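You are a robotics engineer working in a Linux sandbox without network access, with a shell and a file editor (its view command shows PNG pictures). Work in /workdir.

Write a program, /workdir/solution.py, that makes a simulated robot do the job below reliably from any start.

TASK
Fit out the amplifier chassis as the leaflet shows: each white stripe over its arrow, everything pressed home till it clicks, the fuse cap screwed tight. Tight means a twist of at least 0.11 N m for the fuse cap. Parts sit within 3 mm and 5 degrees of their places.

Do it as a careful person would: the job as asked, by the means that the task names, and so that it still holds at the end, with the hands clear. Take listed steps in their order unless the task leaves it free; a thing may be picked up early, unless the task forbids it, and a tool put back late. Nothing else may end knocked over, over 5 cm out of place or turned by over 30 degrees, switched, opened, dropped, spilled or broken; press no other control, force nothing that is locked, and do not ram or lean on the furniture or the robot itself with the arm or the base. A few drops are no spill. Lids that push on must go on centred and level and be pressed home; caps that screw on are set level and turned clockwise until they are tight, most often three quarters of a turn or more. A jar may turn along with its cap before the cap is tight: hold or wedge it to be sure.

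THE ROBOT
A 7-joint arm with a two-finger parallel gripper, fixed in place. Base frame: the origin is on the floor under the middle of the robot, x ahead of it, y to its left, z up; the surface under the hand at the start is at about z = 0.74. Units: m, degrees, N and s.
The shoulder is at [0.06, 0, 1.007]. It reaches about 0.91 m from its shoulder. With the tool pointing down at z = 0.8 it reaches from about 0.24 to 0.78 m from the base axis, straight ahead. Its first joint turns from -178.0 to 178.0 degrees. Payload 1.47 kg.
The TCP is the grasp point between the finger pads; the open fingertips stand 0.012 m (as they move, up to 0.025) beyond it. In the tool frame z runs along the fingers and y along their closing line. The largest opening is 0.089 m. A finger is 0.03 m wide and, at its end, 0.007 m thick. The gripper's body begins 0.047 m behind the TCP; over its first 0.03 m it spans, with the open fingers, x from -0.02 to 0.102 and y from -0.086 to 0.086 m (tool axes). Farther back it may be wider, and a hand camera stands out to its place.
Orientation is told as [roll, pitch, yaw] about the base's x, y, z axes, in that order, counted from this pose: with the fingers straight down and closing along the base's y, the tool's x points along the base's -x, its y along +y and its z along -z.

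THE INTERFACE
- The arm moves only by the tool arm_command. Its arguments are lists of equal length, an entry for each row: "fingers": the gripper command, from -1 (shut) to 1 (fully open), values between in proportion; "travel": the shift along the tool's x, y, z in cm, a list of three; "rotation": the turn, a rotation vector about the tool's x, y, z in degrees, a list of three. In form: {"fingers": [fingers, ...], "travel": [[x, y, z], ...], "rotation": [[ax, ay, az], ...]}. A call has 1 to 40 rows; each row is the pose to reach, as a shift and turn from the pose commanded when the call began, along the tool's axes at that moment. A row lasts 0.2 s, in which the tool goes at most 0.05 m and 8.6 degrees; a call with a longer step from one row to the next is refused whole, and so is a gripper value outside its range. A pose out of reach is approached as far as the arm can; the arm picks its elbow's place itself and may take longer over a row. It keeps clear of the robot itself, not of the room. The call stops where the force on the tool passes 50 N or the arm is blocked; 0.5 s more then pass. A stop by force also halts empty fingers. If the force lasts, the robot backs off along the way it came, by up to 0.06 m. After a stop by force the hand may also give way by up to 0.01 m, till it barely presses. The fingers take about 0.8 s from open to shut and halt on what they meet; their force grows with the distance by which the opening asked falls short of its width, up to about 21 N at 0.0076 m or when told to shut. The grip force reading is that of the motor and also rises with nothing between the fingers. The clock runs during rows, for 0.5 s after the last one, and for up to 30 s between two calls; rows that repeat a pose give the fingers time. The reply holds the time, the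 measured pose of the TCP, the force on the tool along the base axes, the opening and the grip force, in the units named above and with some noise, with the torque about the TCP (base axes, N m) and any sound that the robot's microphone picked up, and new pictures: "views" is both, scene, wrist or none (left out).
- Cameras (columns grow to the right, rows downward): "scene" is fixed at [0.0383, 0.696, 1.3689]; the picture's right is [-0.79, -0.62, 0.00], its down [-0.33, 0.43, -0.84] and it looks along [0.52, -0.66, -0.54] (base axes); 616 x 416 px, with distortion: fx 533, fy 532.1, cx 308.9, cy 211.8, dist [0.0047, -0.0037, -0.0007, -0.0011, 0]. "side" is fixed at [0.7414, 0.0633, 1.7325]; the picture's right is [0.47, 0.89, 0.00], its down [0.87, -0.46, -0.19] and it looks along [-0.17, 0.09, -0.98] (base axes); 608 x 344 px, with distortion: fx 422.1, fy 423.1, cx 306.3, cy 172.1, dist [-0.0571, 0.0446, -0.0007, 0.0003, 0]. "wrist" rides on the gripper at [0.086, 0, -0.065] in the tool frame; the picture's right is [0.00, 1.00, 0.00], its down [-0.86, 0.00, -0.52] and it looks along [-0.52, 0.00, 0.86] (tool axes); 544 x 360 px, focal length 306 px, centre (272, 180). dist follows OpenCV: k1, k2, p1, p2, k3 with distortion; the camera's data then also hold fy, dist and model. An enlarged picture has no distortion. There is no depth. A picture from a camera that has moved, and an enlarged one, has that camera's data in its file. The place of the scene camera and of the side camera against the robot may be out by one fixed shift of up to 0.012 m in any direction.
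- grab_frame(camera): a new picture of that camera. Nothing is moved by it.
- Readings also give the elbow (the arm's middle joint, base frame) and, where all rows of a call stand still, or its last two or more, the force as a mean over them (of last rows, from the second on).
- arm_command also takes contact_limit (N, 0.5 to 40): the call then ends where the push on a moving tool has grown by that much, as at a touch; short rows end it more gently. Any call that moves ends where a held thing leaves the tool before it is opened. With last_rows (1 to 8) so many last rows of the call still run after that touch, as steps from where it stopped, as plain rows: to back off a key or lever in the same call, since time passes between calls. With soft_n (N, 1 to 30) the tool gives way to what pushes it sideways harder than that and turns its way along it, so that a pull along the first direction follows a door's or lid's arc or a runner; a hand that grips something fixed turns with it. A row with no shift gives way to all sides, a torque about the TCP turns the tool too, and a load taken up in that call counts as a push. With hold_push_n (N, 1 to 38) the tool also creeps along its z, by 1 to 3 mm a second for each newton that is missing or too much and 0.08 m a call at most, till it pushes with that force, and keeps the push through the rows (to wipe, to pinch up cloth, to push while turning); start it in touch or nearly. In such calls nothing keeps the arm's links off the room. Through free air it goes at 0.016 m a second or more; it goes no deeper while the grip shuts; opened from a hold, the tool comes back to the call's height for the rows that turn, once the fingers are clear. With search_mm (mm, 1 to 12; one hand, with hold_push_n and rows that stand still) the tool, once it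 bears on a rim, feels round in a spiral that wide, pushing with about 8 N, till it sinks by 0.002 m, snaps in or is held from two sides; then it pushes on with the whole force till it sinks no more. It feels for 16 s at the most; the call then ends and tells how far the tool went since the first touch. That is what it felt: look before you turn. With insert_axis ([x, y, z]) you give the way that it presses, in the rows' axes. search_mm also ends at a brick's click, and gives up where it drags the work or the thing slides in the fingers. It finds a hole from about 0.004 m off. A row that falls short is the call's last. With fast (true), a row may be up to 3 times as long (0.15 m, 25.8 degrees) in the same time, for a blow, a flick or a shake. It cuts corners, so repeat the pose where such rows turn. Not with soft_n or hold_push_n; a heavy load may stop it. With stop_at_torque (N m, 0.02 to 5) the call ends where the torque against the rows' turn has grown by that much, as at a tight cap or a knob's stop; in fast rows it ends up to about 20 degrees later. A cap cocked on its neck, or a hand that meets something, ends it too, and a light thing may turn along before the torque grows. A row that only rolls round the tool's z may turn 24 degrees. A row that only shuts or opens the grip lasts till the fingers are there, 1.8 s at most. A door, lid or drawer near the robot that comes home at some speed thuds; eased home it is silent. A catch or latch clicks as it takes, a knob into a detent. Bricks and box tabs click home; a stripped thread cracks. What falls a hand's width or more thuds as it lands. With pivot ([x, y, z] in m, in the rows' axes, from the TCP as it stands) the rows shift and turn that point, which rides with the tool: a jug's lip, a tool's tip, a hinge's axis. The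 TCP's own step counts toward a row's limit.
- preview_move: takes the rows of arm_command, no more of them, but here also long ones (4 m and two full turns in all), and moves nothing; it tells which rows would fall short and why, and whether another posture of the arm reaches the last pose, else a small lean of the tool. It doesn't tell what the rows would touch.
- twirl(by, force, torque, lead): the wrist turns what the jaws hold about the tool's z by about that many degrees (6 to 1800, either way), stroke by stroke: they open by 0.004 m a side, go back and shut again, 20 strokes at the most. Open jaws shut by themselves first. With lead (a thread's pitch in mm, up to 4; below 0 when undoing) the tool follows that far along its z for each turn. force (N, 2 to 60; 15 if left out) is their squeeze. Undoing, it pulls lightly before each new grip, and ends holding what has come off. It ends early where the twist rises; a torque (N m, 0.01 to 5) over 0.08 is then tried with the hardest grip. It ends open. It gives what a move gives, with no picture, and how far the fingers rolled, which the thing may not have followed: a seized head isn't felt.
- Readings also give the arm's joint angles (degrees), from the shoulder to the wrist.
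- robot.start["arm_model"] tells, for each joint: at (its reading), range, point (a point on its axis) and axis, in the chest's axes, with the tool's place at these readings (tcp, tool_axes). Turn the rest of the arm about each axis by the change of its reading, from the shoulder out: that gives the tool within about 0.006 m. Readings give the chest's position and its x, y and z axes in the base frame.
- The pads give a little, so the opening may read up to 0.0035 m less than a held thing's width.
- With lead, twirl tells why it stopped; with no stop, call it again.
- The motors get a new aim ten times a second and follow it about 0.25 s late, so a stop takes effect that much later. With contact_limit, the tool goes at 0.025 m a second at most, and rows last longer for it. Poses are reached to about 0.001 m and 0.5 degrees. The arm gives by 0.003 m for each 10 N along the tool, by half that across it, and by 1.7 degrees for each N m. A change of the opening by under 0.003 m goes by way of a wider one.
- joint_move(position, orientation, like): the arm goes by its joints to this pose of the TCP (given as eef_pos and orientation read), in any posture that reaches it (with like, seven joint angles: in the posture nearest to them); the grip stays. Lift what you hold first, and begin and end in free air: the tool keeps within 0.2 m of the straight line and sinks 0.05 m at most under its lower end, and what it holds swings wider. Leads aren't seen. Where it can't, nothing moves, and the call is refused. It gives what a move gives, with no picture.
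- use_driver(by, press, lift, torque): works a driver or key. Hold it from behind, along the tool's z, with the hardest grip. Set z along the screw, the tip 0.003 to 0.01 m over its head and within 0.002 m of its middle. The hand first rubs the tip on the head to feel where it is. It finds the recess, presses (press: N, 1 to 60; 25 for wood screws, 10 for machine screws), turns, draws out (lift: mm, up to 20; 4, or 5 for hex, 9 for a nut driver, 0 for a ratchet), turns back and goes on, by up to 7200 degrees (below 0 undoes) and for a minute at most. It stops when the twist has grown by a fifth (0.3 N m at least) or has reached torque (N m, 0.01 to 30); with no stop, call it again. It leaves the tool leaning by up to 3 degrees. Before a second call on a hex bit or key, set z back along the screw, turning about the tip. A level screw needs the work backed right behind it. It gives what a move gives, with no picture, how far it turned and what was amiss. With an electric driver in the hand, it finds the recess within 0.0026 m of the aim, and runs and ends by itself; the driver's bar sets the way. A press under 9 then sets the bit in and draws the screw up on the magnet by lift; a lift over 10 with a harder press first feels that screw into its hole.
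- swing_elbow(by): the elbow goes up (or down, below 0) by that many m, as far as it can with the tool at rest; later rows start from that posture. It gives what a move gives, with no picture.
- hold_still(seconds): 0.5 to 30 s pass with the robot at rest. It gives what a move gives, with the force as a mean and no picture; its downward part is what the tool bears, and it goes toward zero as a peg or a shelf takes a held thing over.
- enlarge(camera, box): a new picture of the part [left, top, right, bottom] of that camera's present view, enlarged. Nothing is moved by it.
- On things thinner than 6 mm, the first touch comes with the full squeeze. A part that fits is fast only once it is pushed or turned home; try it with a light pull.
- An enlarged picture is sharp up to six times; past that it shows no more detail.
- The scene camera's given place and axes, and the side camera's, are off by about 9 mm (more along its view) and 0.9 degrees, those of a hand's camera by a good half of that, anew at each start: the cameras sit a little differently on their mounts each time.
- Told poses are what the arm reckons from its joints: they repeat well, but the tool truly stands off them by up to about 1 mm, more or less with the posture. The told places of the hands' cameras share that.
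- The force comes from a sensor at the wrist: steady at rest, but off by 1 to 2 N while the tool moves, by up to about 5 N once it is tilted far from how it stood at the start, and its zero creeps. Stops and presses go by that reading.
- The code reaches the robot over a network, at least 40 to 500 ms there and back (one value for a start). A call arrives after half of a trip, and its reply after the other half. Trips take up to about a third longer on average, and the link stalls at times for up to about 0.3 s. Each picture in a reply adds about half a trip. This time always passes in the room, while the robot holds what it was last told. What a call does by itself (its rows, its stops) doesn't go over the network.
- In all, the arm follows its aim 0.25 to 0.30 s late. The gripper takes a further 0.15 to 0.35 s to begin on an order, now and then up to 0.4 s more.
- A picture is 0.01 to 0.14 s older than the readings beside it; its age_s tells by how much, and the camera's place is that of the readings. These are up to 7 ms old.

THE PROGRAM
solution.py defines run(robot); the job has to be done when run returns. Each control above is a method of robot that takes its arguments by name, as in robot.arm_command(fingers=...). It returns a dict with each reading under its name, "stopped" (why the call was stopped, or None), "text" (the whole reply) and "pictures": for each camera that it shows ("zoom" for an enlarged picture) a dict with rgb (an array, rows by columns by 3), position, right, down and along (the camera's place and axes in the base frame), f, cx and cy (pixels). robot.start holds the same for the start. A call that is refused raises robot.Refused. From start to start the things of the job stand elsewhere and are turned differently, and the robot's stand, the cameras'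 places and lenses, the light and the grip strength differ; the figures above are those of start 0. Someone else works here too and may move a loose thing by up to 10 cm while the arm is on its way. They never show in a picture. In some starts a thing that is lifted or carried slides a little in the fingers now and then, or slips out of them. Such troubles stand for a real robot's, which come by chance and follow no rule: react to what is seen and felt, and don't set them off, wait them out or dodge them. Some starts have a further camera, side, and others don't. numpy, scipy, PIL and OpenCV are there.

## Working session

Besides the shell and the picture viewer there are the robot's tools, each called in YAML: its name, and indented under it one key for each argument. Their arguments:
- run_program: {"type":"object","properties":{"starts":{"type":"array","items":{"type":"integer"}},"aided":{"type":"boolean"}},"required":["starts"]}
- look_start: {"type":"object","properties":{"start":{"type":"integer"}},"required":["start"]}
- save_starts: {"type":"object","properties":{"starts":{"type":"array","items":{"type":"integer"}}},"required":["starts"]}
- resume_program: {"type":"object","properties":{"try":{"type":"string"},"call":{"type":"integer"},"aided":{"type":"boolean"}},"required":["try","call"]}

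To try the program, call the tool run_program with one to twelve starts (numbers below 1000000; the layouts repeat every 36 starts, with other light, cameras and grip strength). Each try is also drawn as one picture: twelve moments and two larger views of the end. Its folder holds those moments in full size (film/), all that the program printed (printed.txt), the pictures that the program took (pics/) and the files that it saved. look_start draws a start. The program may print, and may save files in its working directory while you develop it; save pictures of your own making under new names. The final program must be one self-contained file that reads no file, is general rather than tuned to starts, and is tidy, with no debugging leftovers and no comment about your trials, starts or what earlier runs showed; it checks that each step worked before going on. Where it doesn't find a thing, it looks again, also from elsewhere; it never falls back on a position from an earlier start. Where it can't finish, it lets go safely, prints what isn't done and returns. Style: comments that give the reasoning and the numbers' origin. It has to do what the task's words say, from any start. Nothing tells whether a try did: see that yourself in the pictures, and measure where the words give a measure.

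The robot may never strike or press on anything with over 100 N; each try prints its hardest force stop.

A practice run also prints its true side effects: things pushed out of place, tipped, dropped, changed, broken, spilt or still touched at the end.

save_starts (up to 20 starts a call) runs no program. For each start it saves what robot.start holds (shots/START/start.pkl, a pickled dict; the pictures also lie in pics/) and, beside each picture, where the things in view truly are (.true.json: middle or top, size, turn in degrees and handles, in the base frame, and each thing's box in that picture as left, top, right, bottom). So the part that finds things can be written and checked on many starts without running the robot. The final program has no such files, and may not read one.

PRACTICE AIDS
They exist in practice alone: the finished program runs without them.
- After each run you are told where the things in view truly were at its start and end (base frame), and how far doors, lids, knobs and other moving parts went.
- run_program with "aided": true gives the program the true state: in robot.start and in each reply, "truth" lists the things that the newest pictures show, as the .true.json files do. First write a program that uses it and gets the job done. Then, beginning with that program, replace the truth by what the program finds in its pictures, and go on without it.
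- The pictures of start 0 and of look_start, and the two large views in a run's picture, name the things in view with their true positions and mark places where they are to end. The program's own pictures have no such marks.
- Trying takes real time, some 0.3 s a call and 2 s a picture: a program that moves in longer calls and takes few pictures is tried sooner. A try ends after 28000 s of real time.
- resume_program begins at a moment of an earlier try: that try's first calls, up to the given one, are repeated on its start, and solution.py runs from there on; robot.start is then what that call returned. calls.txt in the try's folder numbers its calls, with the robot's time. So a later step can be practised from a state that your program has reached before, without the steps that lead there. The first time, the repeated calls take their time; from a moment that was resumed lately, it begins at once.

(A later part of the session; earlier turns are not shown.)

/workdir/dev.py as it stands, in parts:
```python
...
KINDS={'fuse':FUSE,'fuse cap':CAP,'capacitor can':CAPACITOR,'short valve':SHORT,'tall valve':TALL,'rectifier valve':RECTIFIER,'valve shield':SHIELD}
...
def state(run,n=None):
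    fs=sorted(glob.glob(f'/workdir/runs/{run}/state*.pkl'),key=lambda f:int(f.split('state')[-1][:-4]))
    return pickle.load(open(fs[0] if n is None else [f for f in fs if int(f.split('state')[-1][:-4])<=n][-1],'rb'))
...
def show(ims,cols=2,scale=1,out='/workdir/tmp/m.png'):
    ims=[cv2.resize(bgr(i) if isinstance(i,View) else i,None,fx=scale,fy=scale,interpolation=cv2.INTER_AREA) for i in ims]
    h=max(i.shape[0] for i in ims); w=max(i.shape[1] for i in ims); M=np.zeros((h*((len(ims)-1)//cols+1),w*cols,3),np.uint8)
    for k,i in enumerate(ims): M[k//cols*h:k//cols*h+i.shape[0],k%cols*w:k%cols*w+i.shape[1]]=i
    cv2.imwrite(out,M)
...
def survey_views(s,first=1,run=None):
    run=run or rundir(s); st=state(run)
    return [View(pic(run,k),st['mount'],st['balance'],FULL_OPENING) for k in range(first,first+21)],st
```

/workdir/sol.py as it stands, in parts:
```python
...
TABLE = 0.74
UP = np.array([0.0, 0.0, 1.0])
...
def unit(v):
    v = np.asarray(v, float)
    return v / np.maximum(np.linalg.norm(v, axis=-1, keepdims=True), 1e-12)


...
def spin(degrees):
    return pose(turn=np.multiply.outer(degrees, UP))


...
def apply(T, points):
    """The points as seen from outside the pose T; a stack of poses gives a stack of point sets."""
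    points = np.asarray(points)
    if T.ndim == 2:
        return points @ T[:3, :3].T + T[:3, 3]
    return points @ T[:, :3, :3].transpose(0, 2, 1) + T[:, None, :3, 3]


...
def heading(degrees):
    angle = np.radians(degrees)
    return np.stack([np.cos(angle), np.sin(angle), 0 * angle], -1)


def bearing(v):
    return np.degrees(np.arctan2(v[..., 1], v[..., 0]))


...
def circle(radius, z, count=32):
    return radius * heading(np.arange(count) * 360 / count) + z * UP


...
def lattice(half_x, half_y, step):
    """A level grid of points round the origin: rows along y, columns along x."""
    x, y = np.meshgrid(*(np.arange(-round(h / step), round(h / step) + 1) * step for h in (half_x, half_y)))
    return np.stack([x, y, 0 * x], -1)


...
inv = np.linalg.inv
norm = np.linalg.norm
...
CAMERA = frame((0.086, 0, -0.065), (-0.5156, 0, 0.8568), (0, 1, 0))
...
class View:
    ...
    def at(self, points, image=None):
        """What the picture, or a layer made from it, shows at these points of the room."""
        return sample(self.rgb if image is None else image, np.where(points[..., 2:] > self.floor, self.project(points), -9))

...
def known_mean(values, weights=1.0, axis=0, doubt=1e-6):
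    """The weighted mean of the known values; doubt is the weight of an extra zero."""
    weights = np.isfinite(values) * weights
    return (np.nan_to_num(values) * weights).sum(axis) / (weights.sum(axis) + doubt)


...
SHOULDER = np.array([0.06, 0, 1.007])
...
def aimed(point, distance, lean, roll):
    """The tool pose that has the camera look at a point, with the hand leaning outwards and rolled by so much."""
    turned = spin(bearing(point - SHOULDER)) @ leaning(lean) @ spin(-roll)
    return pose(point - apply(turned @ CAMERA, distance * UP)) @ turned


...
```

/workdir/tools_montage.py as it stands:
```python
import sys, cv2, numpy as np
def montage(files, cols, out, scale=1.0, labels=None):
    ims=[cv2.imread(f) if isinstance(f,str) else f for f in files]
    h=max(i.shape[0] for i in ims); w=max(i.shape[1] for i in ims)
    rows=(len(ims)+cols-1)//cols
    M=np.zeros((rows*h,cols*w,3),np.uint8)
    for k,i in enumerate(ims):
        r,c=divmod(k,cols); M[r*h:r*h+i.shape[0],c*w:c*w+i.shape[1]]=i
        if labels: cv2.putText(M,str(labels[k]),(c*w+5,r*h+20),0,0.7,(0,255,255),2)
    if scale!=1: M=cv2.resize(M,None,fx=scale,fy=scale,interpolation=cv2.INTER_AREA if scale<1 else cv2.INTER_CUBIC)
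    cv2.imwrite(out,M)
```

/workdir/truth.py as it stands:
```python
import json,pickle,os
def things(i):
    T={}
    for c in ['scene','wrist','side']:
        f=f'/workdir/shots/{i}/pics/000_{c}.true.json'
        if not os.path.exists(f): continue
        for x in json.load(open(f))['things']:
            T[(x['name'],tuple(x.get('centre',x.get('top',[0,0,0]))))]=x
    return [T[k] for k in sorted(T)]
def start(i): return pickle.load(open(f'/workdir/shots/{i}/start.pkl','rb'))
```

```bash
cd /workdir && cat exp/dbg.py dev.py t_bench.py t_plan.py lg
```

```text
# ======== debug wrapper (development only)
import pickle,time,traceback
np.set_printoptions(precision=1,suppress=True,linewidth=200)
_N={FUSE:'fuse',CAP:'fuse cap',CAPACITOR:'capacitor can',SHORT:'short valve',TALL:'tall valve',RECTIFIER:'rectifier valve',SHIELD:'valve shield'}
class _D: tool=None; maxfail=7; truth=[]; clock=0; n=0; pics=0; f=None; log=open('log.txt','w'); short=[]; last=None
_T0=time.time()
def L(*a):
    _D.log.write('%4d %4.0f p%d '%(_D.n,_D.clock,_D.pics)+('[%.0f %.0f] '%(time.time()-_T0,time.process_time()) if str(a[0]).startswith(('==','stock')) else '')+' '.join(str(x) for x in a)+'\n'); _D.log.flush()
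class _Robot:
    def __init__(s,r): s.r=r; s.start=r.start; s.Refused=r.Refused
    def __getattr__(s,name):
        def call(**k):
            res=getattr(s.r,name)(**k); _D.n+=1
            if res.get('pictures'):
                _D.pics+=1; _D.truth=res.get('truth') or []; _D.last=res
            _D.clock=res.get('clock',_D.clock)
            extra=[t for t in re.split(r' \| |\n',res['text']) if ':' not in t or t.startswith(('heard','stopped','strokes','fingers rolled')) or 'short' in t]
            extra=[t[:110] for t in extra if 'changed by as much' not in t]
            if name not in('grab_frame','enlarge') and (extra and extra!=['heard: snap'] or name!='arm_command'): L('  ',name,extra,res.get('joint angles'))
            return res
        return call
def err(kind,where,keyed=False):
    G=[t for t in _D.truth if t['name']==_N.get(kind) and 'centre' in t]
    if not G: return ''
    g=min(G,key=lambda t:norm(kind.middle(where)-t['centre']))
    s='err%s tilt %.1f/%s'%((kind.middle(where)-g['centre'])*1e3,tilt_of(where),g.get('tilt'))
    if g.get('tilt',0)>45: s+=' dir %.1f'%((bearing(where[:3,2])-g['yaw'])%180-90)
    elif keyed: s+=' stripe %.1f'%wrap(bearing(where[:3,0])-g['yaw']+90)
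    return s
def _wrap(cls,name,after=None,before=None):
    old=getattr(cls,name)
    def new(self,*a,**k):
        if before: before(self,*a,**k)
        try: r=old(self,*a,**k)
        except Setback as e:
            if not hasattr(e,'seen'): e.seen=1; L('!!',name,e); _D.short.append('%d:%s'%(_D.n,e))
            if len(_D.short)>_D.maxfail: raise SystemError('abort')
            raise
        if after: after(self,r,*a,**k)
        return r
    setattr(cls,name,new)
_ex=examine; _scores=[]; _fp=fit_part
def fit_part(views,kind,guess,*a):
    r=_fp(views,kind,guess,*a); _D.fit=(r[1],guess,r[0]); return r
def examine(views,kind,guess,doubt):
    r=_ex(views,kind,guess,doubt); _scores.append(r[0]); return r
def sc():
    s='sc '+' '.join('%.2f'%x for x in _scores[:2])+(' ..%.2f'%max(_scores[2:]) if len(_scores)>2 else ''); _scores.clear(); return s
def dump(f,name):
    b=f.bench
    pickle.dump(dict(chassis=b.chassis,stands=[(k is FUSE_STAND,w) for k,w in b.stands],parts=[(_N[p.kind],p.pose,p.aligned,p.pressed,p.fitted) for p in b.parts],clutter=b.clutter.astype(np.float32),clearings=b.clearings,mount=f.mount,balance=f.balance,held=b.parts.index(f.held) if f.held else None,grip=f.grip,pose=f.arm.pose),open(name,'wb'))
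def _stock(b,r,views):
    _scores.clear(); L('stock',[(p.kind.name[:6],int(tilt_of(p.pose))) for p in b.parts if not p.fitted],'missing',[k.name for k in b.missing()],len(b.stands))
_wrap(Bench,'take_stock',_stock)
def _do(f,step): dump(f,'state%d.pkl'%_D.n); L('== step',step[0].name)
_wrap(Fitter,'do',before=_do)
_wrap(Fitter,'locate',lambda f,r,p:L('locate',p.kind.name,sc(),err(p.kind,p.pose,p.kind.keyed),'aligned' if p.aligned else '',(p.middle*1e3).round()),lambda f,p:_scores.clear())
_wrap(Fitter,'approach',lambda f,r,p,h,o:L('approach share %.2f'%_D.fit[0],((_D.fit[2]-_D.fit[1])[:3,3]*1e3),err(p.kind,p.pose),'open %.0f'%((o-p.kind.width)*1e3),'miss',(f.arm.pose[:3,3]-(p.pose@h)[:3,3])*1e3,f.arm.joints),lambda f,*a:_scores.clear())
_wrap(Fitter,'pick',lambda f,r,*a:L('picked w %.1f'%(f.arm.width*1e3)))
def _g0(f): _D.g=f.grip; _scores.clear()
_wrap(Fitter,'regard_grip',lambda f,r:L('grip share %.2f foot'%_D.fit[0],(inv(_D.fit[1])@_D.fit[2])[:3,3]*1e3,turn_of(inv(_D.fit[1])@_D.fit[2]),err(f.held.kind,f.held.pose,f.held.kind.keyed and f.held.aligned)),_g0)
_wrap(Fitter,'sight',lambda f,r,*a:L('sight',r*1e3,'%.2f'%_D.fit[0] if a[0].name=='hole' else ''))
def _f0(f,tool,place): _D.n0=_D.n; _D.tool=tool
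_wrap(Arm,'move',lambda a,r,goal,*x,**k:k.get('contact_limit') and _D.tool is not None and L('    probe aim',(goal[:2,3]-_D.tool[:2,3])*1e3,'at',(a.pose[:3,3]-_D.tool[:3,3])*1e3,'F',a.force,'stop' if a.stopped else '','click' if a.clicked else ''))
_wrap(Fitter,'put',lambda *a:setattr(_D,'tool',None))
_wrap(Fitter,'feel_in',lambda f,r,tool,place:L('feel',place.name,r,'probes',(_D.n-_D.n0)/2),_f0)
_wrap(Planner,'best_move',lambda s,r,kind,picks,offers:L('plan',*(['%.1f pick %.1f lean %d'%(r[0],picks[1][r[1]],picks[3][r[1]]),r[2].name,(r[3][:3,3]*1e3).round()] if r[2] else ['NONE',len(picks[0])])))
_wrap(Fitter,'is_home',lambda f,r,p,seat:p.pressed and L('home',r,(inv(seat.pose)@p.pose)[:3,3]*1e3,'turn %.1f'%bearing((inv(seat.pose)@p.pose)[:3,0])))
_wrap(Planner,'best_nudge',lambda s,r,p,b:L('nudge %.1f'%r[0],*([] if r[1] is None else ['open %.0f by %.0f turn %.0f lean %.0f'%(r[2]*1e3,norm(r[3])*1e3,wrap(bearing(r[4][:3,2])-bearing(p.pose[:3,2])),180-tilt_of(r[1]))])))
for _n in ('nudge','go','put','carry','tighten','first_survey'): _wrap(Fitter,_n)
_rs=read_stripe
def read_stripe(view,kind,where):
    r=_rs(view,kind,where)
    if not hasattr(view,'said'): view.said=1; L('   stripe %.1f c%.2f facing %.0f'%(*r,bearing(apply(inv(where),view.eye))))
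    return r
_run=run
def run(robot):
    global print
    print=lambda *a:None
    t0=time.process_time()
    try: _run(_Robot(robot))
    except SystemError: L('aborted')
    except Exception: L(traceback.format_exc()); _D.short.append(traceback.format_exc()[-300:])
    import builtins; builtins.print('calls',_D.n,'pics',_D.pics,'cpu %.0f'%(time.process_time()-t0),_D.short[:8])
import glob,pickle,sys,os,time,json,importlib
import numpy as np,cv2
np.set_printoptions(precision=4,suppress=True,linewidth=200)
src=''.join(open(f).read() for f in sorted(glob.glob('/workdir/src/*.py')))
open('/workdir/sol.py','w').write(src)
from sol import *
import sol,truth
from tools_montage import montage
RUNS={int(d.split('start')[1]):d for d in sorted(glob.glob('/workdir/runs/009_*')+glob.glob('/workdir/runs/01[01]_*')) if os.path.exists(d+'/cal2.pkl')}
def load(d,pat,mount=np.eye(4),bal=(0,1)):
    out=[]
    for f in sorted(glob.glob(f'{d}/{pat}.pkl')):
        k=pickle.load(open(f,'rb')); v=View(k['pic'],mount,bal,k['width']); v.name=os.path.basename(f)[:-4]; v.truth=k['truth'] or []; v.T=k['T']; v.q=k['q']; out.append(v)
    return out
def alltruth(views):
    T={}
    for v in views:
        for t in v.truth:
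            if 'centre' in t: T[(t['name'],round(t['centre'][0],2),round(t['centre'][1],2))]=t
    return list(T.values())
def bgr(v,g=0.7): return (255*(np.nan_to_num(v.rgb,nan=0)[:,:,::-1]/255)**g).astype(np.uint8).copy()
KINDS={'fuse':FUSE,'fuse cap':CAP,'capacitor can':CAPACITOR,'short valve':SHORT,'tall valve':TALL,'rectifier valve':RECTIFIER,'valve shield':SHIELD}
def drawpart(im,v,kind,P,col=(0,0,255),s=1):
    pts,_=outline(v,kind,P,0.002)
    for u in v.project(apply(P,pts)): cv2.circle(im,tuple((((u+.5)*s-.5)*16).astype(int).tolist()),10,col,-1,cv2.LINE_AA,4)
    return im
RUNS2={int(d.split('start')[1]):d for d in sorted(glob.glob('/workdir/runs/015_*'))}
def prep(d):
    """views (calibrated, balanced), chassis, truth list"""
    f='/workdir/tmp/prep_%s.pkl'%os.path.basename(d)
    if not os.path.exists(f):
        V=load(d,'s??'); C=load(d,'cal?')
        ch=max((spot_chassis(v) for v in V[len(V)//2-1:len(V)//2+2]+[V[len(V)//6]]),key=lambda e:e[0])[1]
        ch,X,n=calibrate(V+C,ch); pickle.dump((ch,X,colour_balance(V+C,ch)),open(f,'wb'))
    ch,X,bal=pickle.load(open(f,'rb')); V=load(d,'s??',X,bal)
    return V,ch,alltruth(V)
def pic(run,k):
    """k-th picture (1-based, as pN in log.txt) of a run"""
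    fs=[f for f in sorted(glob.glob(f'/workdir/runs/{run}/pics/*.png'),key=lambda f:int(os.path.basename(f).split('_')[0])) if not os.path.basename(f).startswith('000')]
    f=fs[k-1]; j=json.load(open(f[:-3]+'json')); j['rgb']=cv2.imread(f)[:,:,::-1].copy(); return j
def state(run,n=None):
    fs=sorted(glob.glob(f'/workdir/runs/{run}/state*.pkl'),key=lambda f:int(f.split('state')[-1][:-4]))
    return pickle.load(open(fs[0] if n is None else [f for f in fs if int(f.split('state')[-1][:-4])<=n][-1],'rb'))
def vw(run,k,opening=None):
    st=state(run); return View(pic(run,k),st['mount'],st['balance'],opening)
def show(ims,cols=2,scale=1,out='/workdir/tmp/m.png'):
    ims=[cv2.resize(bgr(i) if isinstance(i,View) else i,None,fx=scale,fy=scale,interpolation=cv2.INTER_AREA) for i in ims]
    h=max(i.shape[0] for i in ims); w=max(i.shape[1] for i in ims); M=np.zeros((h*((len(ims)-1)//cols+1),w*cols,3),np.uint8)
    for k,i in enumerate(ims): M[k//cols*h:k//cols*h+i.shape[0],k%cols*w:k%cols*w+i.shape[1]]=i
    cv2.imwrite(out,M)
def rundir(s): return os.path.basename(sorted(glob.glob('/workdir/runs/*_start%d'%s))[-1])
def survey_views(s,first=1,run=None):
    run=run or rundir(s); st=state(run)
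    return [View(pic(run,k),st['mount'],st['balance'],FULL_OPENING) for k in range(first,first+21)],st
from dev import *
ALL={s:d for s,d in RUNS.items() if s<36}; ALL.update(RUNS2)
def views(s):
    if s in (0,1,2,3,5,7):
        run='018_start%d'%s; st=state(run)
        return [View(pic(run,k),st['mount'],st['balance'],FULL_OPENING) for k in range(1,22)],st['chassis'],truth.things(s)
    return prep(ALL[s])
def one(s):
    V,ch,T=views(s); t0=time.time(); f='tmp/relf%d.pkl'%s
    if not os.path.exists(f): pickle.dump(relief(V),open(f,'wb'))
    P=pickle.load(open(f,'rb'))
    sol.relief=lambda v:P
    b=Bench(); b.chassis=ch; b.take_stock(V); out='%d'%s
    name={v:k for k,v in KINDS.items()}
    for p in b.parts:
        G=[t for t in T if t['name']==name[p.kind] and 'centre' in t]
        if not G: out+=' ?'+p.kind.name; continue
        g=min(G,key=lambda g:norm(p.middle-g['centre'])); e=norm(p.middle-g['centre'])*1e3; dt=tilt_of(p.pose)-g.get('tilt',0)
        if e>4 or abs(dt)>5: out+=' %s %.0f/%.0f'%(p.kind.name[:6],e,dt)
    pickle.dump((ch,[(k is FUSE_STAND,w) for k,w in b.stands],[(name[p.kind],p.pose) for p in b.parts],b.clutter,b.clearings,T),open('tmp/bench%d.pkl'%s,'wb'))
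    return out+' miss %s st%d clear %d %.0fs'%([k.name for k in b.missing()],len(b.stands),len(b.clearings),time.time()-t0)
if __name__=='__main__':
    cv2.setNumThreads(1)
    from multiprocessing import Pool
    with Pool(2) as p:
        for o in p.imap(one,[int(a) for a in sys.argv[1:]] or sorted(ALL)): print(o,flush=True)
from dev import *
class R:
    def __init__(s,st): s.start=st
def bench(s):
    ch,S,P,cl,clr,T=pickle.load(open('tmp/bench%d.pkl'%s,'rb'))
    f=Fitter(R(truth.start(0))); b=f.bench
    b.chassis=ch; b.stands=[(FUSE_STAND if k else PLAIN_STAND,w) for k,w in S]; b.parts=[Part(KINDS[n],w) for n,w in P]; b.clutter=cl; b.clearings=clr
    for p in b.parts:
        if p.upright: p.pose=pose(p.middle)@pose(-p.kind.length/2*UP)
    return f,T
LIM=8
def one(s):
    f,T=bench(s); b=f.bench; out='%d:'%s; rng=np.random.default_rng(s); t0=time.time()
    for step in STEPS:
        seat=b.seat(step); part=f.select(step[0]); keep=out; bad=False; out+='\n  %-6s t%2.0f r%.2f'%(part.kind.name[:6],tilt_of(part.pose),norm((part.middle-SHOULDER)[:2]))
        for it in range(5):
            if part.upright and not part.aligned: part.aligned=True; part.pose=part.pose@spin(rng.uniform(0,360))
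            pl=f.planner(part); picks=pl.picks(part); c,i,place,goal=pl.best_move(part.kind,picks,f.offers(part,seat,pl))
            if place is None or picks[1][i]>LIM:
                n=pl.best_nudge(part,f.planner()) if not part.upright else (np.inf,None)
                out+=' NONE(%d picks %.1f)'%(len(picks[0]),np.r_[picks[1],99][0])
                if n[1] is None:
                    if place is None: break
                elif place is None or n[0]<picks[1][i]:
                    out+=' nudge %.1f open %.0f by %.0f turn %.0f lean %.0f'%(n[0],n[2]*1e3,norm(n[3])*1e3,wrap(bearing(n[4][:3,2])-bearing(part.pose[:3,2])),180-tilt_of(n[1])); part.pose=n[4]; continue
            out+=' ->%s %.1f(pick %.1f lean %d%s)'%(place.name,c,picks[1][i],picks[3][i],' N'*int(picks[2][i]<part.kind.width+.01))
            part.pose=goal; bad|=c>9 or picks[1][i]>4 or place is seat and c>4
            if place is seat: break
        part.pose=seat.pose; part.fitted=True
        if not bad and 'NONE' not in out[len(keep):]: out=keep
    return out+' %.0fs'%(time.time()-t0)
if __name__=='__main__':
    cv2.setNumThreads(1)
    from multiprocessing import Pool
    with Pool(2) as p:
        for o in p.imap(one,[int(a) for a in sys.argv[1:]] or sorted(RUNS2)): print(o,flush=True)
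#!/bin/bash
# lg <start> <from call> <to call> [exclude regex]
awk -v a=$2 -v b=$3 '$1>=a && $1<=b' $(ls -d runs/*_start$1 | tail -1)/log.txt | grep -Ev "${4:-swing_elbow}" | tr -s ' ' | cut -c1-190
```

```bash
cd /workdir && grep -E "plan|==|!!|stock|nudge" runs/019_start372/log.txt | tr -s ' ' | cut -c1-170 | tail -32; echo; grep -E "plan|==|!!|stock|nudge|locate" runs/019_start373/log.txt | tr -s ' ' | cut -c1-170 | tail -30
```

```text
 51 103 p24 [326 53] stock [('capaci', 93), ('shield', 0), ('short ', 0), ('tall v', 89), ('short ', 0), ('fuse c', 3), ('rectif', 92), ('tall v', 1), ('fuse', 0)] missin
 51 103 p24 [326 53] == step fuse
 55 142 p26 plan 1.3 pick 1.3 lean 7 holder [579. 188. 799.]
 73 183 p31 [395 57] == step fuse cap
 77 194 p33 plan 0.3 pick 0.1 lean 0 thread [579. 188. 813.]
 111 345 p39 [576 63] == step capacitor
 115 356 p41 plan 13.3 pick 1.7 lean 110 mat [715. 349. 757.]
 133 404 p46 plan 12.8 pick 1.2 lean 110 mat [715. 349. 757.]
 152 447 p51 plan 12.8 pick 1.3 lean 110 mat [715. 349. 757.]
 170 489 p56 plan 12.8 pick 1.2 lean 110 mat [715. 349. 757.]
 189 533 p61 plan 12.8 pick 1.3 lean 110 mat [715. 349. 757.]
 207 574 p66 plan 12.8 pick 1.3 lean 110 mat [715. 349. 757.]
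 225 616 p71 plan 12.8 pick 1.3 lean 110 mat [715. 349. 757.]
 243 658 p76 plan 12.8 pick 1.3 lean 110 mat [715. 349. 757.]
 262 702 p81 plan 12.8 pick 1.3 lean 110 mat [715. 349. 757.]
 281 746 p86 plan 12.8 pick 1.2 lean 110 mat [715. 349. 757.]
 300 789 p91 plan 12.8 pick 1.3 lean 110 mat [715. 349. 757.]
 319 831 p96 plan 12.8 pick 1.2 lean 110 mat [715. 349. 757.]
 337 873 p101 plan 12.8 pick 1.2 lean 110 mat [715. 349. 757.]
 356 916 p106 plan 12.8 pick 1.2 lean 110 mat [715. 349. 757.]
 375 960 p111 plan 12.9 pick 1.3 lean 110 mat [715. 349. 757.]
 394 1003 p116 plan 12.9 pick 1.3 lean 110 mat [715. 349. 757.]
 409 1035 p119 !! do the capacitor could not be fitted

 230 631 p65 [926 89] == step short valve
 238 659 p68 locate short valve sc 0.77 err[ 1. -0.3 -0.4] tilt 0.0/0 stripe -0.0 aligned [ 337. -216. 776.]
 238 659 p68 plan 0.8 pick 0.8 lean 0 socket [493. -71. 800.]
 257 707 p73 locate short valve sc 0.75 err[ 0.8 -0.1 -0.2] tilt 0.0/0 stripe -0.3 aligned [493. -71. 835.]
 257 707 p73 [994 97] == step short valve
 266 732 p75 !! go the arm did not arrive (None)
 275 757 p78 locate short valve sc 0.73 err[ 0.7 0.4 -0.4] tilt 0.0/0 stripe -0.1 aligned [335. -5. 776.]
 275 757 p78 plan 1.3 pick 1.0 lean -15 socket [ 489. -136. 800.]
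 295 810 p83 locate short valve sc 0.73 err[ 0.7 0.3 -0.4] tilt 0.0/0 stripe -0.5 aligned [ 489. -136. 835.]
 295 810 p83 [1089 106] == step shield
 299 821 p85 locate shield sc 0.64 err[ 0.5 0.3 -0.5] tilt 0.0/0 aligned [ 346. -297. 778.]
 299 821 p85 plan 1.7 pick 0.2 lean 0 socket [493. -71. 798.]
 338 908 p90 locate shield sc 0.67 err[ 1.2 -1.2 -0.1] tilt 1.9/0 aligned [493. -72. 837.]
 338 908 p90 [1203 113] == step tall valve
 343 921 p92 !! locate the tall valve is not where it was thought to be
 386 993 p113 [1317 153] stock [('rectif', 92), ('tall v', 92), ('tall v', 45)] missing [] 2
 390 1034 p115 !! locate the tall valve is not where it was thought to be
 432 1102 p136 [1434 191] stock [('rectif', 89), ('tall v', 90), ('tall v', 51)] missing [] 2
 436 1144 p138 locate tall valve sc 0.63 0.23 err[ 1.2 -0.3 0.7] tilt 88.8/89 dir -0.8 [ 519. -524. 757.]
 436 1144 p138 plan 8.4 pick 2.3 lean 75 hole [ 530. -430. 744.]
 456 1199 p143 locate tall valve sc 0.53 err[0.3 0. 0.1] tilt 0.0/0 stripe -0.3 aligned [ 530. -431. 791.]
 456 1199 p143 plan 0.3 pick 0.3 lean 0 socket [ 485. -196. 800.]
 475 1249 p148 locate tall valve sc 0.54 err[ 0.8 0.4 -1. ] tilt 0.0/0 stripe 0.2 aligned [ 485. -196. 845.]
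 475 1249 p148 [1565 205] == step tall valve
 480 1262 p150 locate tall valve sc 0.09 0.09 ..0.33 err[-332.3 6.1 -69.8] tilt 47.5/0 stripe -57.1 [ 152. -190. 776.]
 480 1262 p150 plan 4.5 pick 1.0 lean 15 hole [ 351. -410. 744.]
 487 1284 p151 !! pick the fingers did not close on the tall valve
 491 1293 p153 !! locate the tall valve is not where it was thought to be
 533 1363 p174 [1705 255] stock [('rectif', 91), ('tall v', 90)] missing [] 2
 537 1404 p176 !! locate the tall valve is not where it was thought to be
```

```bash
cd /workdir && cat t_map.py; ./px <<'E'
from dev import *
import truth
for t in truth.things(12):
    if 'centre' in t: print(t['name'],np.round(t['centre'],3),t.get('yaw'),t.get('tilt'))
st=state('019_start372',111)
print(st['chassis'][:3,3],bearing(st['chassis'][:3,0]))
for k,w in st['stands']: print(k,w[:3,3],bearing(w[:3,1]))
E
ls runs/019_start372 | head -30
```

```text
from t_plan import *
def tmap(b,centre,half=0.17,scale=2,extra=None):
    t=b.terrain(); H=t.layers[...,0]
    g=lattice(half,half,0.002/scale)[::-1,::-1].transpose(1,0,2)+np.r_[centre[:2],0]   # x up, y left
    h=H[t.cells(g)]-TABLE
    im=cv2.applyColorMap(np.clip(h/0.12*255,0,255).astype(np.uint8),cv2.COLORMAP_TURBO)
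    def px(p): return (int((centre[1]-p[1]+half)/0.002*scale),int((centre[0]-p[0]+half)/0.002*scale))
    for p in b.parts:
        cv2.putText(im,p.kind.name[:4],px(p.middle),0,.4,(255,255,255),1); cv2.circle(im,px(p.pose[:3,3]),2,(255,255,255),-1)
    cv2.arrowedLine(im,(30,30),tuple((30-25*unit((SHOULDER-centre)[:2])[::-1]).astype(int).tolist()),(255,255,255),1)
    if extra is not None:
        for q in extra: cv2.circle(im,px(q),0,(255,255,255),-1)
    return im
amplifier chassis [0.533 0.062 0.798] -88.0 0
capacitor can [0.302 0.108 0.757] 51.0 90
fuse [0.338 0.303 0.759] 103.0 0
fuse cap [0.389 0.114 0.752] -100.0 0
leaflet [0.762 0.042 0.873] -96.0 0
rectifier valve [0.315 0.389 0.756] 17.0 92
short valve [ 0.368 -0.075  0.776] 136.0 0
short valve [0.686 0.326 0.776] -68.0 0
tall valve [0.326 0.213 0.756] -120.0 91
tall valve [ 0.527 -0.18   0.791] -99.0 0
valve shield [0.395 0.012 0.779] -140.0 0
valve stand [ 0.437 -0.179  0.749] -91.0 0
[0.5431 0.062  0.74  ] -88.17395396302713
True [0.4371 0.3241 0.758 ] -167.46896044385363
False [ 0.4382 -0.1795  0.758 ] 179.20350730020584
calls.txt
film
film.png
log.txt
pics
printed.txt
solution.py
state111.pkl
state51.pkl
state73.pkl
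```

```bash
cd /workdir && ./px <<'E'
from dev import *
import truth
im=np.full((900,700,3),255,np.uint8)
def px(p): return (int(350-p[1]*400),int(600-p[0]*500*0.8))
P=[]
for s in range(36):
    T=truth.things(s); c=[t for t in T if t['name']=='amplifier chassis'][0]['centre']
    f=bearing(np.array(c)-SHOULDER)
    for t in T:
        if t['name'] in KINDS and 'centre' in t:
            p=apply(spin(-f),np.array(t['centre'])-SHOULDER*(1,1,0)); P.append(p)
P=np.array(P); r=norm(P[:,:2],axis=1); a=bearing(P)
for lo,hi in ((0,.3),(.3,.4),(.4,.5),(.5,.6),(.6,.7),(.7,.8),(.8,1)):
    m=(r>=lo)&(r<hi); print(lo,hi,m.sum(),'angle',np.round(np.percentile(abs(a[m]),[50,90,100])),'arc',np.round(np.radians(abs(a[m])).max()*r[m].mean(),2), 'rmin %.2f'%r[m].min())
# coverage
def cover(arcs):
    V=[]
    for reach,half,n in arcs:
        for aside in np.linspace(-half,half,n):
            spot=reach*heading(np.degrees(aside/reach))+TABLE*UP+SHOULDER*(1,1,0)
            V.append(aimed(spot,0.43,31,0)@CAMERA)
    def cnt(Q):
        n=0
        for C in V:
            l=apply(inv(C),Q); u=306*l[:,:2]/l[:,2:]
            n=n+((abs(u[:,0])<255)&(u[:,1]>-165)&(u[:,1]<110))
        return n
    return cnt
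Q=P+SHOULDER*(1,1,0); Q[:,2]=.77
for arcs in ([(.4,.27,7),(.58,.27,7),(.76,.27,7)],[(.4,.40,9),(.58,.36,9),(.76,.27,7)],[(.38,.40,9),(.57,.38,9),(.76,.33,7)],[(.37,.42,9),(.56,.40,8),(.76,.35,8)]):
    c=cover(arcs); n=c(Q); 
    Q2=(Q[:,None]+circle(.07,0,8)).reshape(-1,3); n2=c(Q2)
    print(arcs,np.bincount(np.minimum(n,6)),np.bincount(np.minimum(n2,6)))
E
```

```text
0 0.3 6 angle [13. 33. 43.] arc 0.21 rmin 0.27
0.3 0.4 77 angle [13. 32. 48.] arc 0.3 rmin 0.30
0.4 0.5 98 angle [20. 37. 49.] arc 0.38 rmin 0.40
0.5 0.6 56 angle [28. 36. 44.] arc 0.41 rmin 0.50
0.6 0.7 47 angle [22. 32. 32.] arc 0.37 rmin 0.61
0.7 0.8 27 angle [20. 24. 27.] arc 0.36 rmin 0.70
0.8 1 8 angle [13. 19. 22.] arc 0.32 rmin 0.81
[(0.4, 0.27, 7), (0.58, 0.27, 7), (0.76, 0.27, 7)] [  0   0   2   3  15  44 255] [  34    8   21   61  186  361 1881]
[(0.4, 0.4, 9), (0.58, 0.36, 9), (0.76, 0.27, 7)] [  0   0   1   2   5  32 279] [  35    7   14   36  105  209 2146]
[(0.38, 0.4, 9), (0.57, 0.38, 9), (0.76, 0.33, 7)] [  0   0   0   1   5  19 294] [  10    3    7   33   80  205 2214]
[(0.37, 0.42, 9), (0.56, 0.4, 8), (0.76, 0.35, 8)] [  0   0   0   1   4  20 294] [   8    1    4   28   76  225 2210]
```

```bash
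cd /workdir && ./px <<'E'
from dev import *
import truth
print([int(bearing(np.array([t for t in truth.things(s) if t['name']=='amplifier chassis'][0]['centre'])-SHOULDER)) for s in range(36)])
ims=[]
for s in (373,372,364,383):
    V,st=survey_views(s)
    g=(lattice(.6,.75,.003)+(.45,0,TABLE))[::-1,::-1].transpose(1,0,2)
    sh=np.array([v.at(g) for v in V]); w=np.array([unit(v.eye-g)[...,2]**12 for v in V])[...,None]
    im=(255*(known_mean(sh,w)[...,::-1]/255)**.7).astype(np.uint8).copy()
    ims.append(im)
show(ims,2)
E
```

```text
[11, -16, -19, 28, 19, 39, -18, 31, 37, 38, 40, 17, 7, -23, 37, 49, 19, 49, 29, 16, 44, -71, 46, 38, -18, 27, -3, 21, 53, -63, -36, 27, 26, 27, 27, -20]
```

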